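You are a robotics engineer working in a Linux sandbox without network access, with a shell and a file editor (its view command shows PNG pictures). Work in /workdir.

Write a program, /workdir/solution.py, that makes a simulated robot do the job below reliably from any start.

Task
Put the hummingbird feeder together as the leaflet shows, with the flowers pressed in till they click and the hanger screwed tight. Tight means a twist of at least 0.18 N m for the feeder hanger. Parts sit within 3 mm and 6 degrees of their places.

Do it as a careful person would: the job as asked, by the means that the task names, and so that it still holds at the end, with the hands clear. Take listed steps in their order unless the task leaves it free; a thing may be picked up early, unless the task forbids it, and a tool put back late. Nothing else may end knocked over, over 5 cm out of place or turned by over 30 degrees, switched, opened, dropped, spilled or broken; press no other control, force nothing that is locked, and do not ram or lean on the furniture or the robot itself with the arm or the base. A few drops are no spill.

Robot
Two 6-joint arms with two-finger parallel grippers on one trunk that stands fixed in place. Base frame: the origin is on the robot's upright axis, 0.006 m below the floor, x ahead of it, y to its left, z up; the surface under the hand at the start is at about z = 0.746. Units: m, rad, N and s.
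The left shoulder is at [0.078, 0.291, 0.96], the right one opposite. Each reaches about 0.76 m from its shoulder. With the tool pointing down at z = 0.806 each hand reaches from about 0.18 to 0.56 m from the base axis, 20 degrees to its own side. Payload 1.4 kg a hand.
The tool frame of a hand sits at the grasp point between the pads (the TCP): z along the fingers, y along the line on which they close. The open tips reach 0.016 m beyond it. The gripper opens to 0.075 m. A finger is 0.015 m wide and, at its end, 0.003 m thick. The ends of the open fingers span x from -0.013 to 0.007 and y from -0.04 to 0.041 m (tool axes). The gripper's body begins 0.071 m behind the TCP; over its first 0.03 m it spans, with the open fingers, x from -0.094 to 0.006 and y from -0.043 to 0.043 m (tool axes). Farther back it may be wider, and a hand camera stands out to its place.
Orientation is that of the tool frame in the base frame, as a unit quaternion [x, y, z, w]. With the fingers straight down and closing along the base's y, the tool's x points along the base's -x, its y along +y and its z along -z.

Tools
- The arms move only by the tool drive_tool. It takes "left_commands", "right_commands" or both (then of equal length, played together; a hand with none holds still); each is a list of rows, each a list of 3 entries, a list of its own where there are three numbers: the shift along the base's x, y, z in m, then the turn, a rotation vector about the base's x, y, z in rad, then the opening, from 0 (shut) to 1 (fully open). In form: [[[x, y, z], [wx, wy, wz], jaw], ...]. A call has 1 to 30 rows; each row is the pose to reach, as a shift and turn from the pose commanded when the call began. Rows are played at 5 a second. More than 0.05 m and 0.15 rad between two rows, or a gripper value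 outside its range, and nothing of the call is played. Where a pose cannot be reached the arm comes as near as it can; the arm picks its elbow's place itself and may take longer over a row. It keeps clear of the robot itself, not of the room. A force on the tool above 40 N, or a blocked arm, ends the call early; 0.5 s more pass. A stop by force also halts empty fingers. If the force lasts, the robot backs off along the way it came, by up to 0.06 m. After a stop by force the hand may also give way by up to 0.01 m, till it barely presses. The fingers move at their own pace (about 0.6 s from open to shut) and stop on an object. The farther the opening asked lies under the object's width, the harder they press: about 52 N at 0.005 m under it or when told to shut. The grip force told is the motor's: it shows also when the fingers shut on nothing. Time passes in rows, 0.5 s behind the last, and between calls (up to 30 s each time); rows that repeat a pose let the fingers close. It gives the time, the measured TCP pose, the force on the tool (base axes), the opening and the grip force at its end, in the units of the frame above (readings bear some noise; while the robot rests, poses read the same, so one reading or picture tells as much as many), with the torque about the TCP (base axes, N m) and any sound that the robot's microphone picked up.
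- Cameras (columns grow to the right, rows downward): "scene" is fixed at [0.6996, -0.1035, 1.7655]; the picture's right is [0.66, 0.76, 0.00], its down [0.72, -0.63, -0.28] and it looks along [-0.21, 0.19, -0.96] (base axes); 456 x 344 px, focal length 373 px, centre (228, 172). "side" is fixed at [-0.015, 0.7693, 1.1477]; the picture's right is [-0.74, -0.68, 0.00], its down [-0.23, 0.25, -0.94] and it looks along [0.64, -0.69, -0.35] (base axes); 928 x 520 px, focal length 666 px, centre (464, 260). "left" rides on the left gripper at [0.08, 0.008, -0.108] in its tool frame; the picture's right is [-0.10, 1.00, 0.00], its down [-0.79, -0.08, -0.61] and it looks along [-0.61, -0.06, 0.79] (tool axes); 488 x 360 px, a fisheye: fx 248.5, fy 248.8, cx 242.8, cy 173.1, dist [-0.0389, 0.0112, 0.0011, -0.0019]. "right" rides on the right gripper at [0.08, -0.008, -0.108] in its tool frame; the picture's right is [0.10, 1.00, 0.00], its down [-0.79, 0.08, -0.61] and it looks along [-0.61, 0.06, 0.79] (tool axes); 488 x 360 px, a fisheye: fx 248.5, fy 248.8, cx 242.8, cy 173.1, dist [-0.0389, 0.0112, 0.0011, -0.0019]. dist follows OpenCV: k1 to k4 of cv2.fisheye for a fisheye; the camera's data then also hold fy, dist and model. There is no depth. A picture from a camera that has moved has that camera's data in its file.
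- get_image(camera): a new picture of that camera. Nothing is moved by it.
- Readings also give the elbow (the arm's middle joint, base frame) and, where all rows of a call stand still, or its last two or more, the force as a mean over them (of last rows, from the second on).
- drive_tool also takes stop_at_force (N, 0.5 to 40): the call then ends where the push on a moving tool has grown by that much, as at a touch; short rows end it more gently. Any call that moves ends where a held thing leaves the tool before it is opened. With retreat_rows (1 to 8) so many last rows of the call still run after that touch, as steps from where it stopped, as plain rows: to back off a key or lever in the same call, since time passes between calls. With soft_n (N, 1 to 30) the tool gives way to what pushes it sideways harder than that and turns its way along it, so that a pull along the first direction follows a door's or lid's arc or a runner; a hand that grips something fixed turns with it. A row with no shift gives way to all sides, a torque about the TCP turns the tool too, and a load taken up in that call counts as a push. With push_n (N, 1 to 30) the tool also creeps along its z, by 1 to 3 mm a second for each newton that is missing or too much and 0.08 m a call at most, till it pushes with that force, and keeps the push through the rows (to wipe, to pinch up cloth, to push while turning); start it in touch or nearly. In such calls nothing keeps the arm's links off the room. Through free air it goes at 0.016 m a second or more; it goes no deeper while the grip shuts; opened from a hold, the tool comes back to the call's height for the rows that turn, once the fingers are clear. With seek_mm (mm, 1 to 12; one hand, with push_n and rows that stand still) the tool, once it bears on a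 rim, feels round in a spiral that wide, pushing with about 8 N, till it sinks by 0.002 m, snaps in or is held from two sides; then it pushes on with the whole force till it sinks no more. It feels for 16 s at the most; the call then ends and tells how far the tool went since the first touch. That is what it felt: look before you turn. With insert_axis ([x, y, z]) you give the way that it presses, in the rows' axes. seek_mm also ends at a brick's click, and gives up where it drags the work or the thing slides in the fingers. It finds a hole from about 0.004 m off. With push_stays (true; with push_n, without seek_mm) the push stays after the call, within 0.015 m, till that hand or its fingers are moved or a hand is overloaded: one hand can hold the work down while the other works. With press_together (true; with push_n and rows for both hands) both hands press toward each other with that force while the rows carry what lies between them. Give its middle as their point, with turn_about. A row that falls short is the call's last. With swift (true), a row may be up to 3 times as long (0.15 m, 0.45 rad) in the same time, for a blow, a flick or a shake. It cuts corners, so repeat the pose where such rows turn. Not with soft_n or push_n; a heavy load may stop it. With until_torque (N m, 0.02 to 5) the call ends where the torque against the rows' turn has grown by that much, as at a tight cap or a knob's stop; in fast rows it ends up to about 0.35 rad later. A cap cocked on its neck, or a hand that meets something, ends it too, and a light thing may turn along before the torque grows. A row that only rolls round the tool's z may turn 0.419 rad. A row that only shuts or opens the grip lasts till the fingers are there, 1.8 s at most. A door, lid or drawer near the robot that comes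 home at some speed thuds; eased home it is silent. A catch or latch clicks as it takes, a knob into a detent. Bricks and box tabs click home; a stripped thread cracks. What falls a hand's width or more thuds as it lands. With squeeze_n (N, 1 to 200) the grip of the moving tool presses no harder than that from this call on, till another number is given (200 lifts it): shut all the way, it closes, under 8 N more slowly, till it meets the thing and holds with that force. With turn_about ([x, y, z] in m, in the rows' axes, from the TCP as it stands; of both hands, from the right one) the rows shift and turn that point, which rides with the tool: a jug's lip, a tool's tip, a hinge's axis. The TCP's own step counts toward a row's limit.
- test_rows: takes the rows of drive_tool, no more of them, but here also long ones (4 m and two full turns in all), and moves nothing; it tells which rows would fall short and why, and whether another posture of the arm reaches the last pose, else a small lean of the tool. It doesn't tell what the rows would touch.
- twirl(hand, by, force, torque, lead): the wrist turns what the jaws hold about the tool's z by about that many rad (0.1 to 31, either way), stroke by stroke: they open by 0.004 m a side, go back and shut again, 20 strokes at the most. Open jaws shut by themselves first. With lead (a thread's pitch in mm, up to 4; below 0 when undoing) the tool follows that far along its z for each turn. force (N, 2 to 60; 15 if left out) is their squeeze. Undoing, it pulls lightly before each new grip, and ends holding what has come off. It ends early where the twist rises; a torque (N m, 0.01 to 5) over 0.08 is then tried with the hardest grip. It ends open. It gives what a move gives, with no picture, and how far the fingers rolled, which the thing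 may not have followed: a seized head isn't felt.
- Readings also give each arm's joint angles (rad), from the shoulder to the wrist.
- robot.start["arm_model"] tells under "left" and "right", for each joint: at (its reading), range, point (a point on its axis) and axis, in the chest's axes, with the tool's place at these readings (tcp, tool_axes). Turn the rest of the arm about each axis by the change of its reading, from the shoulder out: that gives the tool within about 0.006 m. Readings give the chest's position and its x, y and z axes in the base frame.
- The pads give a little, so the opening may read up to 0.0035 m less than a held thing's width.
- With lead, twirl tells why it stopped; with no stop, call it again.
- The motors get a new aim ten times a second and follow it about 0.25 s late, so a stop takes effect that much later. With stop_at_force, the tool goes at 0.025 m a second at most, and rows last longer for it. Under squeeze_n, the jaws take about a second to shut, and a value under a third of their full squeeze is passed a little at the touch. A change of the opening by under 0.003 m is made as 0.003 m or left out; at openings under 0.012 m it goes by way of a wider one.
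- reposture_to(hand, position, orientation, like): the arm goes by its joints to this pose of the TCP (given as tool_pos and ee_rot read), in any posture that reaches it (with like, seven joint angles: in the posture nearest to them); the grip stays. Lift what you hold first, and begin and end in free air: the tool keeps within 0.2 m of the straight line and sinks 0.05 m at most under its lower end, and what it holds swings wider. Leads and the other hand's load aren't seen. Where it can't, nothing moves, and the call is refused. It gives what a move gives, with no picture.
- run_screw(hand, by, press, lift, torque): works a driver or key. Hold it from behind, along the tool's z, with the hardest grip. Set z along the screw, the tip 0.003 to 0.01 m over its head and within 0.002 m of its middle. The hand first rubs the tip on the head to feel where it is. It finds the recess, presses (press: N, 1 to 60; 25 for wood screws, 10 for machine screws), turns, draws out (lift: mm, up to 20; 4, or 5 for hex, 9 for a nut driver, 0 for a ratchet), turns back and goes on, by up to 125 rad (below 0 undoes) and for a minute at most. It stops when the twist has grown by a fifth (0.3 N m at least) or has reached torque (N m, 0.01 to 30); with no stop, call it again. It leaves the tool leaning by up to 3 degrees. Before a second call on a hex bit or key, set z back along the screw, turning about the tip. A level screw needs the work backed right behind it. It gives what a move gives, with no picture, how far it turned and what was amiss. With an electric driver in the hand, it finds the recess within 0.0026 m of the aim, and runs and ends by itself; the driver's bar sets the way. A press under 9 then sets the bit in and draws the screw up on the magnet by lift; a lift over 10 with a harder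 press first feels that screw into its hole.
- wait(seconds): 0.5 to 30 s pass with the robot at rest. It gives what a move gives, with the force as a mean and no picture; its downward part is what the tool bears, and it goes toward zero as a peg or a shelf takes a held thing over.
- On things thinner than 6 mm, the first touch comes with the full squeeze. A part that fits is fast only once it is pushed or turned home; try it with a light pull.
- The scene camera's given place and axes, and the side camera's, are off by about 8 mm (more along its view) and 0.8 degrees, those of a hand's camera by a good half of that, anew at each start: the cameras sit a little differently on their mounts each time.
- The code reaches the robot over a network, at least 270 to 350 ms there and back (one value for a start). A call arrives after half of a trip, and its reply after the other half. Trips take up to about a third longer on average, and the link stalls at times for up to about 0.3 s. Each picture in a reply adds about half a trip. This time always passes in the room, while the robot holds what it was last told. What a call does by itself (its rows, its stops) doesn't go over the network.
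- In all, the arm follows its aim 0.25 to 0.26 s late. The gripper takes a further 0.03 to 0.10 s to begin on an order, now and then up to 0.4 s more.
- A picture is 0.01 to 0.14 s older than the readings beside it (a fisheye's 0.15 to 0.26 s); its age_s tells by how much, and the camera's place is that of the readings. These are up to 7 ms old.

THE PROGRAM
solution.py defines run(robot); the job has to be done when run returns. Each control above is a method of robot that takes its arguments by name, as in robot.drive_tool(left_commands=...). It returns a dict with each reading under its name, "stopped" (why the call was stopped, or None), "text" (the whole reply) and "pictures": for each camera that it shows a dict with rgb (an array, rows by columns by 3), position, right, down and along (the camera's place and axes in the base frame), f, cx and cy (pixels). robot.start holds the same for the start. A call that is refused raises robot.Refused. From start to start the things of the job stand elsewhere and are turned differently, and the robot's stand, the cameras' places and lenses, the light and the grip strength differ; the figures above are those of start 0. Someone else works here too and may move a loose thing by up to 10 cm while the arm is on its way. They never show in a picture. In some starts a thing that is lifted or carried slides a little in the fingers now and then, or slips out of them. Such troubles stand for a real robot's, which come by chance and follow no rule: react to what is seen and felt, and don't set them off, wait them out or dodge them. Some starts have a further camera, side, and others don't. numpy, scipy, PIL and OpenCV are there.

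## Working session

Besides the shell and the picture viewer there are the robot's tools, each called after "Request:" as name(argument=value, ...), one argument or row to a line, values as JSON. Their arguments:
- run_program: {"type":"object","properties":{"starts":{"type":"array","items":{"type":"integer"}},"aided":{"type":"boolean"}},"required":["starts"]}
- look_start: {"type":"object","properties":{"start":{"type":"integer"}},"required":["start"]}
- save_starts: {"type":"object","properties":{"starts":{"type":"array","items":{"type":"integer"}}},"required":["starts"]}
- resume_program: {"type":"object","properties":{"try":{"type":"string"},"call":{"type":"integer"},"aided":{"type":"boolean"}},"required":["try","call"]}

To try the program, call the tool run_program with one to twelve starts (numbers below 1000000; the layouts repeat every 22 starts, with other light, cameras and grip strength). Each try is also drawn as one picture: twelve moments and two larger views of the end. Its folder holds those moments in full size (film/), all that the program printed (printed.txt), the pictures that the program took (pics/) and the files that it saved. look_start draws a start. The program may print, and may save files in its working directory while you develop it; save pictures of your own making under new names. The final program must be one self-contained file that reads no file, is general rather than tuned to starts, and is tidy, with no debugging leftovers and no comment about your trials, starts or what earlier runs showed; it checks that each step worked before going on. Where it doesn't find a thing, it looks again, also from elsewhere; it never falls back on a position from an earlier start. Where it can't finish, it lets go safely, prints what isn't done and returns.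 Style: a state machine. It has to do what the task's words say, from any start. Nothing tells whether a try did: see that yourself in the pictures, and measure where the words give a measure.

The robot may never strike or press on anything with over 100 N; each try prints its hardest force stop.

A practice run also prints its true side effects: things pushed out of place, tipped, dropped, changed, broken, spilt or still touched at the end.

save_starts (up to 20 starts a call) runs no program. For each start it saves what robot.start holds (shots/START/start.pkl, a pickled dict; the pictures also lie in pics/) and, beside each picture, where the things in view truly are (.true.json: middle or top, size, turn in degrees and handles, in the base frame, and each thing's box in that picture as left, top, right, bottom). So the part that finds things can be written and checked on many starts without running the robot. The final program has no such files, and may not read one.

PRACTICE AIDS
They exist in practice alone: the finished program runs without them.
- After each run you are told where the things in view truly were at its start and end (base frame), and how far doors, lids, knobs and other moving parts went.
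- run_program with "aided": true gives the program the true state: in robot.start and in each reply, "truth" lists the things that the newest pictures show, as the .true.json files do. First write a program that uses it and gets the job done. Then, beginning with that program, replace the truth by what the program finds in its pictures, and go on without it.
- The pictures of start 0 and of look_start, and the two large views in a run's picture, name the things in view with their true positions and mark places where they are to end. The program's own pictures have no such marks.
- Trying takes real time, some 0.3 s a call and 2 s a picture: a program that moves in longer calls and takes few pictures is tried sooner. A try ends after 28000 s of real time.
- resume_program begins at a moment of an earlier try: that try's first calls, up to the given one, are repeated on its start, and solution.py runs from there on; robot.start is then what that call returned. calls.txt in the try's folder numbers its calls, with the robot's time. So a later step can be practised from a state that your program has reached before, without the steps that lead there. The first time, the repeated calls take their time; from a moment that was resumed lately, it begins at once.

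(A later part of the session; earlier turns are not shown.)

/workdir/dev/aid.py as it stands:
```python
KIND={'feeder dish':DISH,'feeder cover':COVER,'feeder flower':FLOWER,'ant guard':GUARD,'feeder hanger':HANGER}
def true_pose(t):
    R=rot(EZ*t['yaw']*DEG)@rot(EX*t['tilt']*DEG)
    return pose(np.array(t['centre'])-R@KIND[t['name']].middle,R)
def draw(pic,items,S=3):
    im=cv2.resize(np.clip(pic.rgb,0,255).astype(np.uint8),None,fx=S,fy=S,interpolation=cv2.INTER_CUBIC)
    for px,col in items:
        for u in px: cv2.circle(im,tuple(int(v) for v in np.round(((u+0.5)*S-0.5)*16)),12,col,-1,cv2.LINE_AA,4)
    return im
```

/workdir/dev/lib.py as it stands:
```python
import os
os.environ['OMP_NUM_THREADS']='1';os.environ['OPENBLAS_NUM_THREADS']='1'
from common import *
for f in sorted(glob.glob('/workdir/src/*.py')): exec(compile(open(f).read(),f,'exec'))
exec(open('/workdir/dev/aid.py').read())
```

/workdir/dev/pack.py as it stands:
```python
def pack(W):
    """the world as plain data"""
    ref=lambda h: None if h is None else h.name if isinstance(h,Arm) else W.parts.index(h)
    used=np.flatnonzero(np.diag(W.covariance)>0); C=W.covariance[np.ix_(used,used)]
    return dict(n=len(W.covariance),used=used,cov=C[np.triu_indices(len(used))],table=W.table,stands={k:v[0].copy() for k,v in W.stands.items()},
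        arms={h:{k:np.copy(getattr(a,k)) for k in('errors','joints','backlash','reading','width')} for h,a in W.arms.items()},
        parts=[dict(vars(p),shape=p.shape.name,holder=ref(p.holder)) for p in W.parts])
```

Request:
run_program(
  starts=[0,2,12,17],
  aided=true,
)

```text
start 0: the program ran to its end; ended at 914 s after 476 calls; force stops 0; side effects: none; picture: runs/018_start0/film.png
truly, at the start (base frame, m): feeder dish middle [0.564, 0.196, 0.787], turned 179.0 degrees; feeder cover middle [0.413, 0.407, 0.762], turned -171.0 degrees; ant guard middle [0.691, 0.015, 0.754], turned 79.0 degrees; feeder flower middle [0.54, 0.05, 0.758], turned 109.0 degrees; feeder flower middle [0.574, -0.005, 0.758], turned 52.0 degrees; feeder flower middle [0.377, -0.046, 0.758], turned -145.0 degrees; feeder flower middle [0.529, -0.257, 0.758], turned 62.0 degrees; feeder flower middle [0.404, -0.225, 0.758], turned -165.0 degrees; feeder hanger middle [0.384, 0.131, 0.756], turned 11.0 degrees
truly, at the end (base frame, m): feeder dish middle [0.293, -0.159, 0.787], turned 106.0 degrees; feeder cover middle [0.293, -0.16, 0.785], turned 69.0 degrees; ant guard middle [0.293, -0.16, 0.808], turned -9.0 degrees; feeder flower middle [0.259, -0.131, 0.781], turned 36.0 degrees; feeder flower middle [0.256, -0.184, 0.781], turned 68.0 degrees; feeder flower middle [0.305, -0.203, 0.781], turned 120.0 degrees; feeder flower middle [0.31, -0.118, 0.781], turned 93.0 degrees; feeder flower middle [0.338, -0.162, 0.781], turned -165.0 degrees; feeder hanger middle [0.293, -0.159, 0.853], turned 33.0 degrees
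The feeder is put together.

start 2: the program ran to its end; ended at 926 s after 496 calls; force stops 0; side effects: none; picture: runs/018_start2/film.png
truly, at the start (base frame, m): feeder dish middle [0.49, -0.049, 0.781], turned 84.0 degrees; feeder cover middle [0.557, 0.22, 0.756], turned -96.0 degrees; ant guard middle [0.575, -0.434, 0.748], turned 156.0 degrees; feeder flower middle [0.518, -0.185, 0.752], turned -112.0 degrees; feeder flower middle [0.433, -0.416, 0.752], turned 87.0 degrees; feeder flower middle [0.744, -0.135, 0.752], turned -86.0 degrees; feeder flower middle [0.361, -0.205, 0.752], turned -26.0 degrees; feeder flower middle [0.746, -0.068, 0.752], turned -141.0 degrees; feeder hanger middle [0.598, -0.282, 0.75], turned -10.0 degrees
truly, at the end (base frame, m): feeder dish middle [0.335, -0.065, 0.781], turned 82.0 degrees; feeder cover middle [0.334, -0.065, 0.779], turned -149.0 degrees; ant guard middle [0.334, -0.065, 0.802], turned -172.0 degrees; feeder flower middle [0.295, -0.089, 0.775], turned -4.0 degrees; feeder flower middle [0.379, -0.069, 0.775], turned 105.0 degrees; feeder flower middle [0.3, -0.036, 0.775], turned -100.0 degrees; feeder flower middle [0.352, -0.024, 0.775], turned -20.0 degrees; feeder flower middle [0.344, -0.109, 0.775], turned -153.0 degrees; feeder hanger middle [0.335, -0.065, 0.847], turned 53.0 degrees
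grasp: the flower is not between the fingers
The feeder is put together.

start 12: the program ran to its end; ended at 1056 s after 557 calls; force stops 0; side effects: none; picture: runs/018_start12/film.png
truly, at the start (base frame, m): feeder dish middle [0.395, 0.573, 0.785], turned 40.0 degrees; feeder cover middle [0.081, 0.61, 0.76], turned -91.0 degrees; ant guard middle [0.296, 0.436, 0.753], turned -34.0 degrees; feeder flower middle [0.204, 0.376, 0.756], turned -111.0 degrees; feeder flower middle [0.661, 0.363, 0.756], turned 135.0 degrees; feeder flower middle [0.415, 0.41, 0.756], turned 156.0 degrees; feeder flower middle [0.519, 0.076, 0.756], turned -50.0 degrees; feeder flower middle [0.25, 0.262, 0.756], turned -71.0 degrees; feeder hanger middle [0.495, 0.384, 0.754], turned 31.0 degrees
truly, at the end (base frame, m): feeder dish middle [0.393, 0.565, 0.785], turned 24.0 degrees; feeder cover middle [0.392, 0.565, 0.783], turned -155.0 degrees; ant guard middle [0.392, 0.565, 0.807], turned -64.0 degrees; feeder flower middle [0.414, 0.605, 0.779], turned 164.0 degrees; feeder flower middle [0.361, 0.598, 0.779], turned 118.0 degrees; feeder flower middle [0.398, 0.521, 0.779], turned -16.0 degrees; feeder flower middle [0.436, 0.557, 0.779], turned -4.0 degrees; feeder flower middle [0.351, 0.546, 0.779], turned 36.0 degrees; feeder hanger middle [0.393, 0.565, 0.851], turned -171.0 degrees
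approach: the flower is not where it was
approach: the flower is not where it was
approach: the flower is not where it was
approach: the flower is not where it was
approach: the flower is not where it was
The feeder is put together.

start 17: the program ran to its end; ended at 877 s after 453 calls; force stops 0; side effects: none; picture: runs/018_start17/film.png
truly, at the start (base frame, m): feeder dish middle [0.563, 0.185, 0.788], turned -30.0 degrees; feeder cover middle [0.419, 0.446, 0.763], turned -113.0 degrees; ant guard middle [0.622, -0.024, 0.755], turned -77.0 degrees; feeder flower middle [0.407, 0.056, 0.759], turned 144.0 degrees; feeder flower middle [0.398, 0.171, 0.759], turned 140.0 degrees; feeder flower middle [0.376, 0.268, 0.759], turned -106.0 degrees; feeder flower middle [0.299, 0.199, 0.759], turned -27.0 degrees; feeder flower middle [0.638, -0.243, 0.759], turned 25.0 degrees; feeder hanger middle [0.445, -0.184, 0.756], turned 126.0 degrees
truly, at the end (base frame, m): feeder dish middle [0.296, -0.04, 0.788], turned -91.0 degrees; feeder cover middle [0.296, -0.041, 0.786], turned 162.0 degrees; ant guard middle [0.296, -0.04, 0.809], turned -64.0 degrees; feeder flower middle [0.269, -0.077, 0.782], turned 82.0 degrees; feeder flower middle [0.322, -0.077, 0.782], turned 78.0 degrees; feeder flower middle [0.296, 0.004, 0.782], turned 178.0 degrees; feeder flower middle [0.339, -0.027, 0.782], turned 90.0 degrees; feeder flower middle [0.253, -0.027, 0.782], turned 158.0 degrees; feeder hanger middle [0.296, -0.04, 0.854], turned -160.0 degrees
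grasp: the flower is not between the fingers
The feeder is put together.
```

View /workdir/runs/018_start0/film.png

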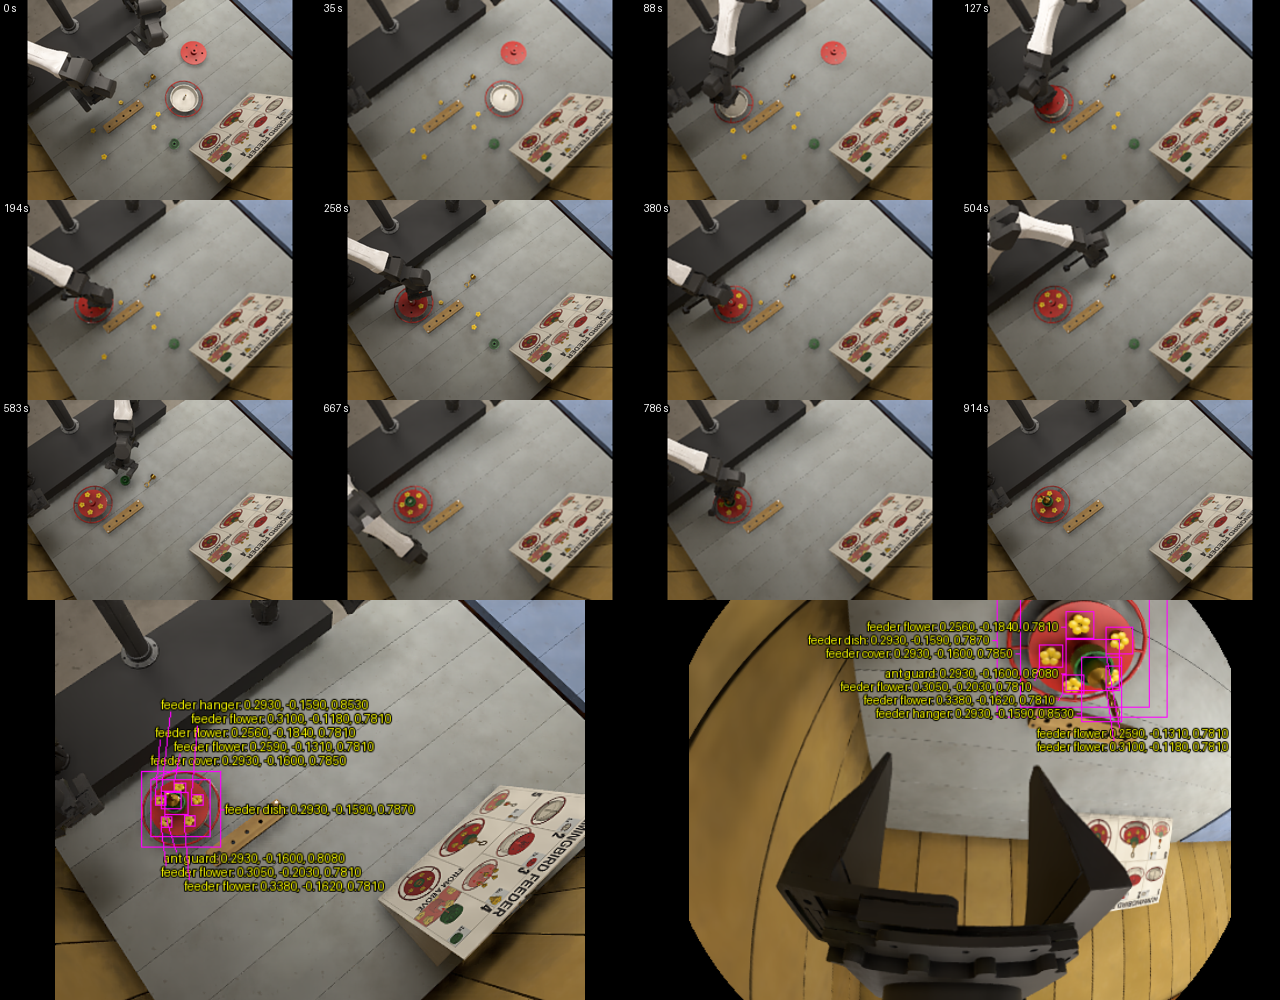

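```bash
cd /workdir && cat dev/o.sh dev/mk.sh dev/trace.py && ls runs/018_start0 runs/018_start0/film
```

```text
#!/bin/sh
# o.sh RUN from to : compact log
awk -v a=${2:-0} -v b=${3:-99999} '$1>=a && $1<=b' /workdir/runs/$1/o.txt | sed -E 's/ (l|r):[0-9.\/]+//g; s/ +/ /g; s/ cpu [0-9]+//; s/0\.([0-9]+)\//.\1\//g; s/\| [acdfhlr]+ /| /; s/\[ /[/g; s/\. / /g; s/\.\]/]/g' | cut -c1-190
#!/bin/sh
cd /workdir
if [ -z "$1" ]; then cat src/*.py > solution.py; else cat src/*.py dev/aid.py dev/pack.py dev/rec.py $(for f in "$@"; do echo dev/$f; done) > solution.py; fi
python3 -m py_compile solution.py && rm -rf __pycache__
def mm(v,d=1): return '['+' '.join(f'{x:.{d}f}' for x in np.atleast_1d(v)*1e3)+']'
def hs(h): return h and f'{h.arm.name[0]} {mm(h.point,0)} y{h.yaw/DEG:.0f} p{h.pitch/DEG:.0f} t{h.tilt/DEG:.0f} r{h.roll/DEG:.0f} g{h.gap/MM:.0f} c{h.cost:.1f}'
def tr(W,part):
    if part is None or part not in W.parts: return '-'
    s=f'{mm(W.middle(part),0)} t{tilt_of(W.pose(part))/DEG:.0f}'
    c=[t for t in REC.truth if KIND[t['name']] is part.shape]
    if c:
        t=min(c,key=lambda t:norm(t['centre']-W.middle(part))); s+=f" e{mm(W.middle(part)-t['centre'],0)} T{t['tilt']}"
    return s
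def fs(F,me=None): return ' '.join(f"{p.shape.name[0].upper() if p is me else p.shape.name[0]}{f.support*100:.0f}"+('' if f.good else '!') for p,f in F.items() if f.share>0.3 or f.good)
SNAPS={}
def wrap_state(name):
    f=getattr(Job,name)
    def g(s):
        global JOB; JOB=s
        say('==',name.upper(),s.part.shape.name if s.part else '',f'cpu {time.process_time():.0f} t {REC.last["t"]:.0f}')
        try: r=f(s)
        except Setback as e: say('!! SETBACK',name,str(e)[:70]); raise
        except Exception: say('!! CRASH',traceback.format_exc()); raise
        finally:
            if name=='approach': say('pick' if s.proper else 'pinch',s.part.shape.name,hs(s.pick))
        if name=='carry': say('goal',hs(s.goal),r.name)
        if name=='search' and r is State.CHOOSE: say('known','; '.join(p.shape.name[0]+tr(s.world,p) for p in s.world.parts if not p.done and p.shape in SEATS))
        return r
    setattr(Job,name,g)
for st in State:
    if st is not State.DONE: wrap_state(st.value)
def hook(cls,name,after):
    f=getattr(cls,name)
    def g(s,*a,**k):
        r=f(s,*a,**k); after(s,r,*a,**k); return r
    setattr(cls,name,g)
hook(Rig,'picture',lambda s,r,c:SNAPS.__setitem__(len(REC.log)-1,pack(s.world)))
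hook(Rig,'look',lambda s,r,*a:say('look',fs(r,s.part),'|',tr(s.world,s.part)))
hook(Rig,'scout',lambda s,r,c:say('scout',c,fs({p:f for p,f in r.fits.items() if p in s.world.parts},s.part),'| miss',''.join(p.name[0] for p in s.world.missing()),tr(s.world,s.part)))
hook(Rig,'shut',lambda s,r,a:say('shut',mm(a.width),REC.last[a.name+'_grasp_force']))
hook(Rig,'follow',lambda s,r,a,path,push=0,free=True:(not free or norm(a.force)>5) and say('BUMP' if free else f'push {push:.0f}','dev',mm(step_to(a.kinematics.chain(s.servos[a].aim)[0],a.reading)[:3]),'F',mm(a.force/1e3,0),'M',a.moment[2],*s.sounds))
hook(World,'remove',lambda s,r,p:p.holder is None and say('removed',p.shape.name,mm(p.local[:3,3],0)))
hook(Scout,'adopt',lambda s,r,f,d:say('adopt?',f.shape.name,f'{f.support:.2f}',mm(apply(f.pose,f.shape.middle),0),round(tilt_of(f.pose)/DEG)))
run=recorded(run)
runs/018_start0:
calls.txt
film
film.png
log.pkl
o.txt
pics
printed.txt
snaps.pkl
solution.py

runs/018_start0/film:
00_0s.png
01_35s.png
02_88s.png
03_127s.png
04_194s.png
05_258s.png
06_380s.png
07_504s.png
08_583s.png
09_667s.png
10_786s.png
11_914s.png
```

```bash
cd /workdir/dev && for s in 0 2 12 17; do echo "--- $s"; grep -nE "SETBACK|BUMP|CRASH" ../runs/018_start$s/o.txt | cut -c1-150; done; grep -E "==|adopt|removed|known|SETBACK" ../runs/018_start12/o.txt | head -70 | cut -c1-220
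```

```text
--- 0
--- 2
207:267 !! SETBACK grasp the flower is not between the fingers
--- 12
62:68 !! SETBACK approach the flower is not where it was
104:113 !! SETBACK approach the flower is not where it was
120:122 !! SETBACK approach the flower is not where it was
137:131 !! SETBACK approach the flower is not where it was
150:138 !! SETBACK approach the flower is not where it was
--- 17
71:80 !! SETBACK grasp the flower is not between the fingers
0 == SURVEY  cpu 0 t 0
1 adopt? leaflet 0.80 [485 726 873] 0
1 adopt? rack 0.74 [489 263 741] 1
1 adopt? cover 0.94 [81 610 754] 0
1 adopt? dish 0.92 [390 576 777] 0
12 adopt? hanger 0.72 [498 388 746] 101
12 adopt? flower 0.85 [414 414 753] 1
21 adopt? ant guard 0.76 [293 446 748] 0
21 adopt? flower 0.81 [521 79 751] 0
21 adopt? flower 0.80 [248 268 752] 0
23 == SEARCH  cpu 11 t 49
26 == SEARCH  cpu 12 t 58
28 == SEARCH  cpu 12 t 63
30 adopt? flower 0.77 [666 369 751] 73
30 == SEARCH  cpu 14 t 69
34 == SEARCH  cpu 14 t 79
36 == SEARCH  cpu 15 t 82
38 adopt? flower 0.89 [202 378 753] 0
38 == SEARCH  cpu 17 t 86
38 known c[78 613 757] t0 e[-3 3 -3] T0; h[495 386 751] t102 e[-0 2 -3] T102; f[414 414 754] t0 e[-1 4 -2] T0; a[294 440 751] t0 e[-2 4 -2] T0; f[518 79 753] t0 e[-1 3 -3] T0; f[249 265 753] t0 e[-1 3 -3] T0; f[665 369 7
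38 == CHOOSE  cpu 17 t 86
39 == APPROACH cover cpu 17 t 86
41 == GRASP cover cpu 17 t 93
50 == CARRY cover cpu 18 t 108
50 == INSERT cover cpu 18 t 108
64 == VERIFY cover cpu 19 t 132
65 == CHOOSE cover cpu 19 t 132
66 == APPROACH flower cpu 19 t 132
68 removed flower [202 378 742]
68 !! SETBACK approach the flower is not where it was
68 == RECOVER flower cpu 20 t 137
72 adopt? flower 0.87 [206 378 754] 180
72 == SEARCH flower cpu 22 t 143
72 known h[495 386 752] t102 e[-0 2 -2] T102; f[414 413 754] t0 e[-1 3 -2] T0; a[294 439 751] t0 e[-2 3 -2] T0; f[517 79 754] t0 e[-2 3 -2] T0; f[249 265 754] t0 e[-1 3 -2] T0; f[665 368 751] t73 e[4 5 -5] T0; f[206 378 
72 == CHOOSE flower cpu 22 t 143
73 == APPROACH flower cpu 22 t 143
75 == GRASP flower cpu 23 t 150
85 == CARRY flower cpu 23 t 166
85 == INSERT flower cpu 23 t 166
99 == VERIFY flower cpu 25 t 191
100 == PRESS flower cpu 25 t 191
110 == CHOOSE flower cpu 25 t 207
111 == APPROACH flower cpu 25 t 207
113 removed flower [414 413 742]
113 adopt? flower 0.88 [344 467 753] 180
113 removed flower [414 413 742]
113 !! SETBACK approach the flower is not where it was
113 == RECOVER flower cpu 27 t 211
117 == SEARCH flower cpu 28 t 218
117 known h[495 386 751] t102 e[-0 2 -3] T102; a[294 439 750] t0 e[-2 3 -3] T0; f[517 79 753] t0 e[-2 3 -3] T0; f[665 367 750] t73 e[4 4 -6] T0; f[207 378 753] t180 e[3 2 -3] T0; f[344 467 753] t180 e[-1 3 -3] T180
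117 == CHOOSE flower cpu 28 t 218
118 == APPROACH flower cpu 28 t 218
120 adopt? flower 0.76 [202 378 753] 0
120 == APPROACH flower cpu 33 t 224
122 removed flower [202 378 742]
122 !! SETBACK approach the flower is not where it was
122 == RECOVER flower cpu 33 t 230
126 adopt? flower 0.85 [206 378 754] 180
126 == SEARCH flower cpu 35 t 235
126 known h[495 386 751] t102 e[-0 2 -3] T102; a[294 439 750] t0 e[-2 3 -3] T0; f[517 79 753] t0 e[-2 3 -3] T0; f[665 368 750] t73 e[4 5 -6] T0; f[344 467 753] t180 e[-1 3 -3] T180; f[207 378 753] t180 e[3 2 -3] T0
126 == CHOOSE flower cpu 35 t 235
127 == APPROACH flower cpu 35 t 235
129 adopt? flower 0.82 [202 378 752] 0
129 == APPROACH flower cpu 40 t 242
131 removed flower [202 378 742]
131 !! SETBACK approach the flower is not where it was
131 == RECOVER flower cpu 40 t 248
135 adopt? flower 0.82 [202 378 753] 0
135 == SEARCH flower cpu 42 t 254
135 known h[495 386 751] t102 e[-0 2 -3] T102; a[294 439 750] t0 e[-2 3 -3] T0; f[517 79 753] t0 e[-2 3 -3] T0; f[665 368 750] t73 e[4 5 -6] T0; f[344 467 753] t180 e[-1 3 -3] T180; f[202 378 753] t0 e[-2 2 -3] T0
```

```bash
cd /workdir/dev && ./o.sh 018_start12 64 75; ./o.sh 018_start12 110 145; cat snap.py
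```

```text
64 == VERIFY cover t 132
65 look l80 d77 C85 f82 h81 | [394 578 780] t1 e[-2 4 -3] T0
65 == CHOOSE cover t 132
66 scout scene l80 r74 d86 C91 a21! | miss [394 578 780] t1 e[-2 4 -3] T0
66 == APPROACH flower t 132
68 scout left l95 d79 c84 a86 f81 | miss [202 378 754] t0 e[-2 2 -2] T0
68 removed flower [202 378 742]
68 !! SETBACK approach the flower is not where it was
68 pick flower l [202 378 764] y-15 p0 t-0 r0 g20 c0.4
68 == RECOVER flower t 137
69 push 0 dev [1.7 -0.7 1.2] F [1 0 0] M -0.01
72 adopt? flower 0.87 [206 378 754] 180
72 scout left l85 d87 c79 a75 f78 f0! f87 | miss -
72 == SEARCH flower t 143
72 known h[495 386 752] t102 e[-0 2 -2] T102; f[414 413 754] t0 e[-1 3 -2] T0; a[294 439 751] t0 e[-2 3 -2] T0; f[517 79 754] t0 e[-2 3 -2] T0; f[249 265 754] t0 e[-1 3 -2] T0; f[665 368 751
72 == CHOOSE flower t 143
73 scout scene l80 r75 d88 c91 a30! | miss -
73 == APPROACH flower t 143
75 scout left r78 F86 | miss [249 265 753] t0 e[-1 3 -3] T0
75 pick flower l [249 265 764] y-75 p20 t0 r0 g20 c0.6
75 == GRASP flower t 150
110 look l77 d79 c79 F82 f87 h80 | [358 546 777] t1 e[-2 4 -2] T0
110 == CHOOSE flower t 207
111 scout scene l79 r73 d85 c90 a33! | miss [358 546 777] t1 e[-2 4 -2] T0
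111 == APPROACH flower t 207
113 removed flower [414 413 742]
113 adopt? flower 0.88 [344 467 753] 180
113 scout left l76 d72 r75 c79 f84 h76 f88 | miss -
113 removed flower [414 413 742]
113 !! SETBACK approach the flower is not where it was
113 pick flower l [414 413 764] y15 p20 t0 r0 g20 c0.1
113 == RECOVER flower t 211
114 push 0 dev [0.0 1.1 0.7] F [0 0 0] M 0.01
117 scout left l71 r78 d77 c79 a85 f84 h74 f90 f74 | miss -
117 == SEARCH flower t 218
117 known h[495 386 751] t102 e[-0 2 -3] T102; a[294 439 750] t0 e[-2 3 -3] T0; f[517 79 753] t0 e[-2 3 -3] T0; f[665 367 750] t73 e[4 4 -6] T0; f[207 378 753] t180 e[3 2 -3] T0; f[344 467 7
117 == CHOOSE flower t 218
118 scout scene l80 r68 d83 c92 a32! | miss -
118 == APPROACH flower t 218
120 adopt? flower 0.76 [202 378 753] 0
120 scout left r73 a31! F75 | miss [202 378 753] t0 e[-2 2 -3] T0
120 pick flower l [207 378 752] y30 p-30 t180 r0 g20 c0.7
120 == APPROACH flower t 224
122 scout left l94 d77 c85 a82 f84 f79 | miss [202 378 753] t0 e[-2 2 -3] T0
122 removed flower [202 378 742]
122 !! SETBACK approach the flower is not where it was
122 pick flower l [202 378 763] y-15 p0 t-0 r0 g20 c0.4
122 == RECOVER flower t 230
123 push 0 dev [1.3 1.3 -0.2] F [-0 0 -0] M 0.01
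126 adopt? flower 0.85 [206 378 754] 180
126 scout left l87 d85 c80 a72 f86 | miss -
126 == SEARCH flower t 235
126 known h[495 386 751] t102 e[-0 2 -3] T102; a[294 439 750] t0 e[-2 3 -3] T0; f[517 79 753] t0 e[-2 3 -3] T0; f[665 368 750] t73 e[4 5 -6] T0; f[344 467 753] t180 e[-1 3 -3] T180; f[207 37
126 == CHOOSE flower t 235
127 scout scene l80 r73 d83 c93 a30! | miss -
127 == APPROACH flower t 235
129 adopt? flower 0.82 [202 378 752] 0
129 scout left r77 a32! F85 | miss [202 378 753] t0 e[-2 2 -3] T0
129 pick flower l [207 378 752] y30 p-30 t180 r0 g20 c0.7
129 == APPROACH flower t 242
131 scout left l92 d77 c84 a72 f90 f77 | miss [202 378 753] t0 e[-2 2 -3] T0
131 removed flower [202 378 742]
131 !! SETBACK approach the flower is not where it was
131 pick flower l [202 378 763] y-15 p0 t-0 r0 g20 c0.4
131 == RECOVER flower t 248
132 push 0 dev [2.2 0.7 1.2] F [0 0 0] M 0.01
135 adopt? flower 0.82 [202 378 753] 0
135 scout left l91 d83 c87 a72 f82 | miss -
135 == SEARCH flower t 254
135 known h[495 386 751] t102 e[-0 2 -3] T102; a[294 439 750] t0 e[-2 3 -3] T0; f[517 79 753] t0 e[-2 3 -3] T0; f[665 368 750] t73 e[4 5 -6] T0; f[344 467 753] t180 e[-1 3 -3] T180; f[202 37
135 == CHOOSE flower t 254
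136 scout scene l80 r75 d84 c90 a47! | miss -
136 == APPROACH flower t 254
138 scout left l94 d76 c87 a83 f85 f82 | miss [202 378 753] t0 e[-2 2 -3] T0
138 removed flower [202 378 742]
138 !! SETBACK approach the flower is not where it was
138 pick flower l [202 378 763] y-15 p0 t-0 r0 g20 c0.4
138 == RECOVER flower t 259
139 push 0 dev [1.4 0.1 0.9] F [0 0 0] M 0.01
142 adopt? flower 0.84 [206 379 754] 180
142 scout left l90 d87 c84 a68 f86 | miss -
142 == SEARCH flower t 264
142 known h[495 386 751] t102 e[-0 2 -3] T102; a[294 439 750] t0 e[-2 3 -3] T0; f[517 79 753] t0 e[-2 3 -3] T0; f[665 368 750] t73 e[4 5 -6] T0; f[344 467 753] t180 e[-1 3 -3] T180; f[207 37
142 == CHOOSE flower t 264
143 scout scene l79 r76 d82 c92 a31! | miss -
143 == APPROACH flower t 264
145 adopt? flower 0.83 [203 378 755] 180
145 scout left r77 a32! F90 | miss [203 378 753] t180 e[-1 2 -3] T0
145 pick flower l [207 379 752] y30 p-30 t180 r0 g20 c0.7
145 == GRASP flower t 271
"""restore(run,n) -> (Job, Picture) in the current src, as the run's program had it when picture n came"""
from lib import *
import sys,functools
@functools.lru_cache(1)
def snaps(run):
    f=rundir(run)+'/snaps.pkl'
    if not os.path.exists(f):
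        import replay,io,contextlib
        ns=replay.program(rundir(run)+'/solution.py'); exec(open('/workdir/dev/pack.py').read(),ns); S={}; pic=ns['Rig'].picture
        def g(s,c): r=pic(s,c); S[ns['RP'].i]=ns['pack'](s.world); return r
        ns['Rig'].picture=g
        with contextlib.redirect_stdout(io.StringIO()): replay.play(run,ns)
        pickle.dump(S,open(f,'wb'))
    return pickle.load(open(f,'rb')),getlog(run)
def restore(run,n):
    S,L=snaps(run); s=S[n]; J=Job(type('R',(),dict(start=L[0][2]))); W=J.world; k=len(s['used'])
    C=np.zeros((k,k)); C[np.triu_indices(k)]=s['cov']; C=C+np.triu(C,1).T; W.covariance=np.zeros((s['n'],)*2); W.covariance[np.ix_(s['used'],s['used'])]=C
    W.table=s['table']
    for k,v in s['stands'].items(): W.stands[k][0][:]=v
    for h,a in s['arms'].items():
        for k,v in a.items(): setattr(W.arms[h],k,v.copy() if v.ndim else float(v))
        J.servos[W.arms[h]].restart()
    W.parts=[Part(None,None,None) for _ in s['parts']]
    for p,d in zip(W.parts,s['parts']):
        vars(p).update(d); p.shape={q.name:q for q in COUNTS}[d['shape']]; h=d['holder']; p.holder=None if h is None else W.arms[h] if isinstance(h,str) else W.parts[h]
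    c=L[n][1]['camera']; P=Picture(c,L[n][2]['pictures'][c]); W.aim(P); J.truth=[t for t in L[n][2].get('truth',[]) if t['name'] in KIND]
    return J,P
def overlay(fit,size=300,wide=.62):
    P=fit.picture; t=Trace(P,fit.shape,fit.pose,fit.hidden); off,st=P.edges(t.px,t.normals,t.colours,2); ok=(np.abs(off)<.8)&(st>2.5)
    c=(t.px.max(0)+t.px.min(0))/2; q=np.ptp(t.px,axis=0).max()*wide+4; k=size/2/q
    im=cv2.warpAffine(np.clip(P.rgb*1.3,0,255).astype(np.uint8),np.array([[k,0,size/2-k*c[0]],[0,k,size/2-k*c[1]]]),(size,size),flags=cv2.INTER_CUBIC)
    for u,o in zip(t.px,ok): cv2.circle(im,tuple(int(v) for v in ((u-c)*k+size/2)*16),20,(0,255,255) if o else (255,0,255),-1,cv2.LINE_AA,4)
    return im
if __name__=='__main__':
    ims=[];lab=[]
    for a in sys.argv[2:]:
        n,k=a.split(':'); J,P=restore(sys.argv[1],int(n))
        for p,f in J.world.see(P).items():
            if p.shape.name[0] in k and f.share>.15: ims.append(overlay(f)); lab.append(f'{n} {f.support:.2f}')
    sheet(ims,min(4,len(ims)),labels=lab)
```

```bash
cd /workdir && cat src/f_scout.py src/d_fit.py
```

```text
# ---------------------------------------------------------------------------
# Finding things that are not where they are expected
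# ---------------------------------------------------------------------------
Patch = namedtuple("Patch", "place radius level")      # level: height of the surface that it lies on
LEANS = {COVER: (10, 22, 36, 50), GUARD: range(15, 180, 21), HANGER: range(10, 150, 16), FLOWER: range(20, 170, 24)}


class Scout:
    """Compares a picture with the world: drops what has gone and adds what is new."""

    def __init__(self, world, picture):
        self.world, self.picture = world, picture
        self.fits = world.see(picture)

    def support(self, part):
        fit = self.fits.get(part)
        return fit.support if fit and fit.good else 0.0

    def silhouette(self, part, colour):
        """The pixels that the part has in this colour."""
        picture, shape, at = self.picture, part.shape, self.world.pose(part)
        image = np.zeros(picture.size[::-1], np.uint8)
        for _, corners in (piece for piece in shape.lit + shape.shaded if piece[0] == colour):
            px = picture.pixels(apply(at, corners))
            if picture.shows(px).any():
                cv2.fillConvexPoly(image, cv2.convexHull(np.rint(px).astype(np.int32)), 1)
        for _, corners, radius in (wire for wire in shape.wires if wire[0] == colour):
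            points = apply(at, along(corners, radius)[0])
            px = np.rint(picture.pixels(points)).astype(int)
            widths = 2 * radius / norm(points - picture.pose[:3, 3], axis=1) * picture.focal[0]
            for i in np.flatnonzero(picture.shows(px)):
                cv2.line(image, px[i - 1].tolist(), px[i].tolist(), 1, int(min(widths[i], 50)) + 1)
        return image

    def gone(self, part):
        """Whether the part's place is in plain view and lacks its colour."""
        shape, picture = part.shape, self.picture
        if shape in FIXTURES or self.support(part) or not (part.holder is None or self.support(part.holder)):
            return False
        trace = Trace(picture, shape, self.world.pose(part), self.world.screen(picture, [part]))
        inside = self.silhouette(part, shape.colour)
        return trace.share > 0.9 and (picture.mask[shape.colour] & (grown(inside, 2) > 0)).sum() < 0.15 * inside.sum()

    def level_under(self, px):
        """The height of the cover's or the rack's top, if it lies behind this pixel, or else the table's."""
        for part in self.world.all(COVER) + self.world.all(RACK):
            at, top = self.world.pose(part), part.shape.hulls[0]
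            height = top.corners[:, 2].max()
            point = apply(inv(at), self.picture.on_level(px, at[2, 3] + height + 10 * MM))
            if not isinstance(part.holder, Arm) and top.distance(np.r_[point[:2], height - MM]) < 0:
                return at[2, 3] + height
        return self.world.table

    def patches(self, shape, doubted=()):
        """Patches of about the shape's colour and size that no known part explains, largest first."""
        world, picture = self.world, self.picture
        known = sum((self.silhouette(part, shape.colour) for part in world.parts if part not in doubted),
                    np.zeros(picture.size[::-1], np.uint8))
        mask = picture.mask[shape.colour] & (grown(known, 3 if picture.name in HANDS else 2) == 0)
        labels = cv2.connectedComponents(grown(mask.astype(np.uint8), 2 if shape is DISH else 1))[1][mask]
        all_px, hidden, found = np.argwhere(mask)[:, ::-1], world.screen(picture, doubted), []
        for label in np.flatnonzero(np.bincount(labels) >= 8):
            px = all_px[labels == label]
            level = self.level_under(px.mean(0)) if shape.extent < 0.05 else world.table
            points = picture.on_level(px, level + shape.anchor[2])
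            area = ((points - picture.pose[:3, 3])**2).sum() / picture.focal[0]**2
            centre, radius = cv2.minEnclosingCircle(points[:, :2].astype(np.float32))
            place = np.r_[centre, points[0, 2]]
            near = world.on_bench(place, 0) if world.all(RACK) else world.reach(place) < 0.85 + 0.35 * (shape is LEAFLET)
            if (near and 0.2 < area / shape.area < 8 and radius < 2 * shape.extent + 0.04
                    and hidden(points[::len(px) // 8]).mean() < 0.6):
                found.append((area, Patch(place, radius, level)))
        return [patch for _, patch in sorted(found, key=lambda entry: -entry[0])]

    def guesses(self, shape, patch):
        """Poses in which the shape may lie on the patch, for each of its resting tilts."""
        for tilt in shape.rests:
            if shape is LEAFLET:
                headings = np.arctan2(patch.place[1], patch.place[0]) + np.arange(-160, -19, 7) * DEG
                yield [shape.resting(patch.place - rot(EZ * heading) @ shape.anchor, patch.level, 0, heading)
                       for heading in headings]
            elif np.sin(tilt) > 0.1:
                headings = np.arange(0, 360, 15 if shape is HANGER else 30) * DEG
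                yield [at for heading in headings for at in
                       spins(shape, shape.resting(patch.place, patch.level, tilt, heading), 2 if shape is FLOWER else 1)]
            else:
                yield spins(shape, shape.resting(patch.place, patch.level, tilt), 24 if shape is RACK else 4)

    def leanings(self, shape, patch, doubted):
        """Poses in which the shape would lean on other things, on the line of sight to the patch."""
        relief, sight = Relief(self.world, 0, *doubted), self.picture.pose[:3, 3] - patch.place
        places = patch.place + np.arange(-0.03, 0.07, 0.002)[:, None] * sight / sight[2]
        if relief.room(places[places[:, 2] < patch.place[2] + 0.03, :2]).min() > shape.extent:
            return
        for tilt in np.multiply(LEANS[shape], DEG):
            count = int((22 if shape is HANGER else 14) * np.sin(tilt)) + 4
            for heading in np.arange(count) * 2 * np.pi / count:
                axes = rot(EZ * heading) @ rot(EX * tilt)
                poses = np.array([pose(place - axes @ shape.middle, axes) for place in places])
                yield from spins(shape, poses[(relief.clearance(poses, shape.points[::3]) > -2 * MM).argmax()], 2)

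    def identify(self, shape, patch, doubted):
        """The best fit of the shape to the patch."""
        world, picture = self.world, self.picture
        rows = world.relative(picture, None, patch.place)[1]
        rows[2, world.table_index] += 1
        doubt = 5 + 0.4 * min(abs(patch.radius - shape.extent), patch.radius) / MM
        spread = rows @ world.covariance @ rows.T + spread_of([doubt, doubt, 1], [0.5, 0.5, 3 + 0.2 / shape.extent])
        hidden = world.screen(picture, doubted)

        def best(poses, count, extra=0.0):
            spin = [0, 0, 10 * (shape is FLOWER)]
            return Fit.best([Fit(picture, shape, at, spread + extra + spread_of([0] * 3, spin, at[:3, :3]), hidden)
                             for at in poses], count)

        fit = max((best(poses, 3) for poses in self.guesses(shape, patch)), key=lambda fit: fit.support)
        if shape in world.fallen and picture.name in HANDS and fit.support < 0.75:
            poses = list(self.leanings(shape, patch, doubted))
            if poses:
                wide = spread_of([3, 3, 5], [7, 7, 7])
                leaning = best(spins(shape, best(poses, 8, wide).pose, 8), 4, wide)
                fit = leaning if leaning.support > max(fit.support + 0.06, 0.62) else fit
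        return self.right_way_up(fit) if shape is GUARD else fit

    def right_way_up(self, fit):
        """The ant guard's fit with its hollow face towards the camera, unless that face is not seen."""
        turned_over = turned(fit.pose, fit.pose[:3, 0] * np.pi, apply(fit.pose, GUARD.middle))
        sight = self.picture.pose[:3, 3] - fit.pose[:3, 3]
        flat, hollow = (Fit(self.picture, GUARD, at, fit.spread, fit.hidden).finish()
                        for at in sorted((fit.pose, turned_over), key=lambda at: at[:3, 2] @ sight))
        return hollow if hollow.support > 0.7 * flat.support else flat

    def adopt(self, fit, doubted):
        """Takes a fit into the world, unless a known part explains that place as well."""
        world, shape = self.world, fit.shape
        middle = apply(fit.pose, shape.middle)
        rivals = [part for part in doubted if (part.shape is shape and COUNTS[shape] == 1)
                  or (part.shape.colour == shape.colour and norm(world.middle(part) - middle) < 18 * MM)]
        if any(self.support(rival) > fit.support - 0.07 for rival in rivals):
            return
        part = next((rival for rival in rivals if rival.shape is shape), None) or world.add(shape)
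        for rival in set(rivals) - {part}:
            world.remove(rival)
        before = world.pose(part)
        turn = np.arctan2(*(fit.pose[:3, 1::-1].T @ before[:3, 0])) if shape is DISH else 0
        world.put_down(part, fit.pose @ pose(axes=rot(EZ * (turn - wrap(turn, np.pi / 2)))), 20)
        self.fits[part] = world.match(self.picture, part)
        if self.fits[part].good:
            world.accept(part, self.fits[part])

    def discover(self, shapes):
        """Looks for these shapes of one colour and size, till no patch yields another."""
        world = self.world
        tried = []
        for _ in range(12):
            doubted = [part for part in world.parts if part.shape in shapes and part.holder is None
                       and (part in self.fits or shapes != [HANGER, FLOWER]) and self.support(part) < 0.68]
            doubted += [part for part in world.parts if any(part.rides_on(other) for other in doubted)]
            wanted = [shape for shape in shapes if shape is FLOWER or set(world.all(shape)) <= set(doubted)]
            patches = [patch for patch in (self.patches(wanted[-1], doubted) if wanted else [])
                       if all(norm(patch.place - place) > 4 * MM for place in tried) and self.resolves(wanted[-1], patch)]
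            if not patches:
                return
            tried.append(patches[0].place)
            fit = max((self.identify(shape, patches[0], doubted) for shape in wanted), key=lambda fit: fit.support)
            if fit.good and fit.support > 0.56 and fit.trace.share > 0.55:
                self.adopt(fit, doubted)

    def resolves(self, shape, patch):
        """Whether the shape would be large enough in the picture to be told by its outline."""
        return shape.radius / norm(patch.place - self.picture.pose[:3, 3]) * self.picture.focal[0] > (
            9 if self.picture.name in HANDS else 15)

    def try_seats(self, shape):
        """Looks for this kind of part in its free places on the feeder."""
        world = self.world
        for seat in world.seats(shape):
            px = self.picture.pixels(apply(world.pose(seat[0]), seat[1] + shape.anchor))
            flowery = shape is FLOWER and self.picture.shows(px) and sample(self.picture.mask[YELLOW], px) > 0.5
            if (flowery or shape in world.missing()) and self.picture.name in HANDS:
                part = world.add(shape)
                world.put_in(part, seat, 2)
                fit = self.fits[part] = world.match(self.picture, part)
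                if fit.good and fit.support > 0.6 and fit.share > 0.5 and world.size(self.picture, part) > 9:
                    world.accept(part, fit)
                else:
                    world.remove(part)

    def update(self):
        world = self.world
        for part in [part for part in world.parts if part.shape is not DISH and self.gone(part)]:
            world.remove(part)
        for guard in (part for part in world.all(GUARD) if part.holder is None and self.support(part)):
            at = self.right_way_up(self.fits[guard]).pose
            if at[:3, 2] @ world.pose(guard)[:3, 2] < 0 and BRIGHT in self.fits[guard].trace.colours:
                world.put_down(guard, at, 2)
        for shape in SEATS:
            self.try_seats(shape)
        for shapes in ([LEAFLET], [RACK], [COVER], [DISH], [GUARD], [HANGER, FLOWER]):
            if not (shapes[0] in FIXTURES and world.all(shapes[0])):
                self.discover(shapes)
        return self

    def clues(self):
        """Places where the picture shows the colour of something missing."""
        colours = {shape.colour for shape in self.world.missing()}
        return [patch.place for shape in (COVER, GUARD, FLOWER) if shape.colour in colours
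                for patch in self.patches(shape)]


# ---------------------------------------------------------------------------
# Fitting a shape's outline to a picture
# ---------------------------------------------------------------------------
class Trace:
    """The visible outline of a shape at a pose, in a picture."""

    def __init__(self, picture, shape, at, hidden):
        eye = picture.pose[:3, 3]
        points, out, colours = shape.outline(apply(inv(at), eye), picture.focal[0])
        points, out = apply(at, points), out @ at[:3, :3].T
        px = picture.pixels(points)
        keep = picture.shows(px)
        keep[keep] = ~hidden(points[keep])
        self.share = keep.mean() if len(keep) else 0.0
        self.points, out, self.colours, self.px = points[keep], out[keep], colours[keep], px[keep]
        shift = np.stack([picture.pixels(self.points + 1e-5 * e) - self.px for e in np.eye(3)], -1) * 1e5
        tangent = np.einsum("nij,nj->ni", shift, cross(self.points - eye, out))
        self.normals = unit(tangent[:, ::-1] * [1, -1])
        lever = self.points - apply(at, shape.middle)
        self.motion = np.concatenate([shift, cross(lever[:, None], shift)], -1)   # pixels per step

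    def __len__(self):
        return len(self.px)


class Fit:
    """The step (shift, and turn about its middle) that lays a shape on its edges in a picture.

    spread is the step's covariance beforehand.  A new fit has only been searched for coarsely,
    which gives its promise.  Once it is finished, information and pull are what the edges say
    about the step, and support is the share of the visible outline that found its edge.
    """

    def __init__(self, picture, shape, at, spread, hidden):
        self.picture, self.shape, self.start, self.spread, self.hidden = picture, shape, at, spread, hidden
        self.step, self.pose = np.zeros(6), at
        self.promise, self.support, self.surprise = 0.0, 0.0, 0.0
        self.trace = Trace(picture, shape, at, hidden)
        self.share = self.trace.share
        if len(self.trace) >= 10:
            self.search()

    def finish(self):
        reach = np.sqrt((self.trace.motion @ self.spread * self.trace.motion).sum((1, 2)).max(initial=0))
        for reach in (9, 6) * int(reach > 14) + (6, 4) * int(reach > 5) + (3, 2, 2):
            if len(self.trace) >= 10:
                self.trace = Trace(self.picture, self.shape, self.pose, self.hidden)
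            if len(self.trace) < 10:
                self.support = 0.0
                break
            self.refine(reach)
        return self

    @staticmethod
    def best(fits, count):
        """Finishes so many of the most promising fits and returns the best of them."""
        chosen = sorted(fits, key=lambda fit: -fit.promise)[:count]
        return max((fit.finish() for fit in chosen), key=lambda fit: fit.support)

    @property
    def good(self):
        return self.support > 0.48 and self.surprise < 25 and (self.share > 0.3 or len(self.trace) > 45)

    def take(self, step):
        self.step = step
        self.pose = moved(turned(self.start, step[3:], apply(self.start, self.shape.middle)), step[:3])

    def search(self):
        """Try all likely shifts across the picture."""
        trace, some = self.trace, slice(None, None, 1 + len(self.trace) // 90)
        mean = trace.motion.mean(0)
        across = mean @ self.spread @ mean.T
        span = np.minimum(3.5 * np.sqrt(np.diag(across)), 60) // 1.5
        shifts = 1.5 * np.stack(np.meshgrid(*(np.arange(-s, s + 1) for s in span)), -1).reshape(-1, 2)
        scaled = shifts @ np.linalg.inv(across)
        cost = (scaled * shifts).sum(1)
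        steps = scaled[cost < 13] @ mean @ self.spread
        px = trace.px[some] + np.einsum("nij,kj->kni", trace.motion[some], steps)
        total = -0.015 * px.shape[1] * cost[cost < 13]
        for colour in np.unique(trace.colours[some]):
            mine = trace.colours[some] == colour
            image, out = self.picture.score[colour], 1.5 * trace.normals[some][mine]
            total += np.tanh((sample(image, px[:, mine] - out) - sample(image, px[:, mine] + out)) / 30).sum(1)
        self.take(steps[total.argmax()])
        self.promise = total.max() / (px.shape[1] + 10)

    def refine(self, reach):
        trace = self.trace
        offset, strength = self.picture.edges(trace.px, trace.normals, trace.colours, reach)
        found = strength > np.maximum(2.5, 0.12 * np.percentile(strength, 75))
        rows = np.einsum("ni,nij->nj", trace.normals, trace.motion)
        offset = offset + rows @ self.step
        step, swell = self.step, 0.0                 # swell: blur moves all edges in or out alike
        for _ in range(3):
            miss = offset - rows @ step - swell
            weight = found / (1 + (miss / (0.3 * reach))**2) * min(1, 60 / len(trace)) / 0.5**2
            total, mixed = weight.sum() + 1 / 0.25**2, weight @ rows
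            self.information = rows.T @ (rows * weight[:, None]) - np.outer(mixed, mixed) / total
            self.pull = rows.T @ (weight * offset) - mixed * (weight @ offset) / total
            force = np.linalg.solve(np.eye(6) + self.information @ self.spread, self.pull)
            step = self.spread @ force
            swell = weight @ (offset - rows @ step) / total
        self.take(step)
        self.miss, self.surprise = offset - rows @ step - swell, step @ force
        tolerance = np.hypot(0.65, 0.3 * MM * norm(rows[:, :3], axis=1))
        self.support = (found * np.exp(-0.5 * (self.miss / tolerance)**2)).mean()
```

```bash
cd /workdir/dev && cat show.py | head -20; python3 show.py 018_start12 3 1 68 72 120 122 145 30
```

```text
from common import *
import sys
L=getlog(sys.argv[1]); cols=int(sys.argv[2]); scale=float(sys.argv[3]); ims=[];lab=[]
for a in sys.argv[4:]:
    if '-' in a: ns=[(n,) for n in range(int(a.split('-')[0]),min(int(a.split('-')[1])+1,len(L)))]
    else: ns=[tuple(map(int,a.split(',')))]
    for n in ns:
        if L[n[0]][0]!='get_image': continue
        c=L[n[0]][1]['camera']; im=L[n[0]][2]['pictures'][c]['rgb']
        if len(n)>1: _,x,y,r=n; im=im[max(y-r,0):y+r,max(x-r,0):x+r]
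        elif c=='side': im=cv2.resize(im,(488,273),interpolation=cv2.INTER_AREA)
        ims.append(im); lab.append(f'{n[0]} {c}')
sheet(ims,cols,scale=scale,labels=lab)
```

View /workdir/dev/a.png

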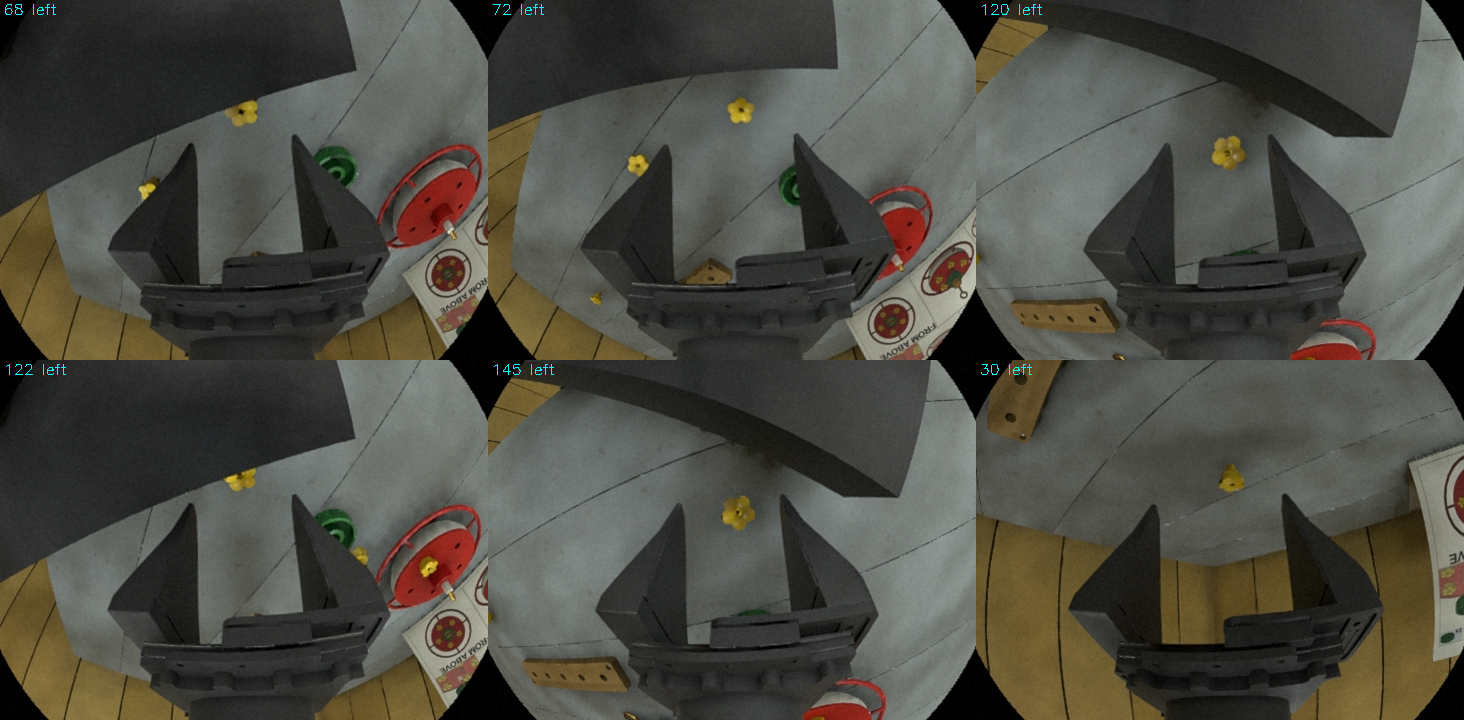

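```bash
cd /workdir/dev && ./o.sh 018_start2 255 285; echo; ./o.sh 018_start17 70 95
```

```text
257 look l70 F75 | [746 -67 753] t0 e[0 1 1] T0
262 look l68 F80 | [754 -59 755] t1 e[8 9 3] T0
267 look l66 F83 | [745 -71 753] t1 e[-1 -3 1] T0
267 !! SETBACK grasp the flower is not between the fingers
267 == RECOVER flower t 488
268 push 0 dev [-0.7 -0.0 1.1] F [-1 0 0] M 0.02
272 adopt? flower 0.66 [751 -67 750] 72
272 scout right l76 F65 | miss [747 -68 752] t0 e[1 0 0] T0
272 == SEARCH flower t 497
272 known a[575 -434 749] t0 e[0 0 1] T0; h[599 -282 750] t103 e[1 0 0] T102; f[747 -68 752] t0 e[1 0 0] T0
272 == CHOOSE flower t 497
273 scout scene l80 d79 c97 a71 | miss [747 -68 752] t0 e[1 0 0] T0
273 == APPROACH flower t 497
275 scout right l70 F91 | miss [748 -67 752] t0 e[2 1 0] T0
275 pinch flower r [747 -68 760] y11 p56 t0 r28 g20 c6.3
275 == GRASP flower t 502
279 look l60 F79 | [747 -67 752] t0 e[1 1 0] T0
281 look l62 F83 | [747 -68 753] t0 e[1 0 1] T0
283 shut [22.1] 52.6
285 look l71 F69 | [745 -69 778] t3 e[1 2 2] T1
285 == SET_DOWN flower t 518

70 push 0 dev [0.2 -0.1 0.2] F [-0 1 0] M 0.0
71 push 0 dev [-0.0 -0.4 0.2] F [-0 -0 0] M 0.05
72 push 0 dev [0.3 -0.8 1.3] F [-0 0 2] M -0.02
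74 == VERIFY cover t 154
75 look d74 C92 r80 a91 f90 h76 | [299 -40 784] t0 e[2 -2 -2] T0
75 == CHOOSE cover t 154
76 scout scene l81 r79 d91 a77 | miss [298 -40 784] t0 e[1 -2 -2] T0
76 == APPROACH flower t 154
78 scout left l76 d82 r73 c83 F86 f92 a95 f74 | miss [301 197 757] t0 e[2 -2 -2] T0
78 pick flower l [301 197 767] y-45 p20 t0 r0 g20 c0.2
78 == GRASP flower t 159
80 look l79 d78 r83 c87 F0! f91 a95 f72 | [301 197 757] t0 e[64 24 -2] T180
80 !! SETBACK grasp the flower is not between the fingers
80 == RECOVER flower t 164
81 push 0 dev [0.4 0.1 -0.5] F [0 0 0] M 0.04
84 removed flower [301 197 745]
84 adopt? flower 0.86 [239 171 757] 180
84 scout left l80 d77 r63 f86 f86 a92 f69 f86 | miss -
84 removed flower [301 197 745]
84 == SEARCH flower t 169
84 known a[624 -27 754] t0 e[2 -3 -1] T0; f[378 266 757] t0 e[2 -2 -2] T0; f[409 53 757] t0 e[2 -3 -2] T0; h[447 -186 755] t101 e[2 -2 -1] T102; f[400 169 757] t0 e[2 -2 -2] T0; f[639 -246 7
84 == CHOOSE flower t 169
85 scout scene l81 r81 d94 c95 a75 | miss -
85 == APPROACH flower t 169
87 scout left l77 d86 r78 F85 f88 a96 f78 | miss [378 266 757] t0 e[2 -2 -2] T0
87 pick flower l [378 266 767] y0 p20 t0 r0 g20 c0.1
87 == GRASP flower t 175
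89 look r84 F90 f89 a96 f82 | [378 266 757] t0 e[2 -2 -2] T0
94 look r86 F90 f91 a94 f81 | [378 266 757] t0 e[2 -2 -2] T0
```

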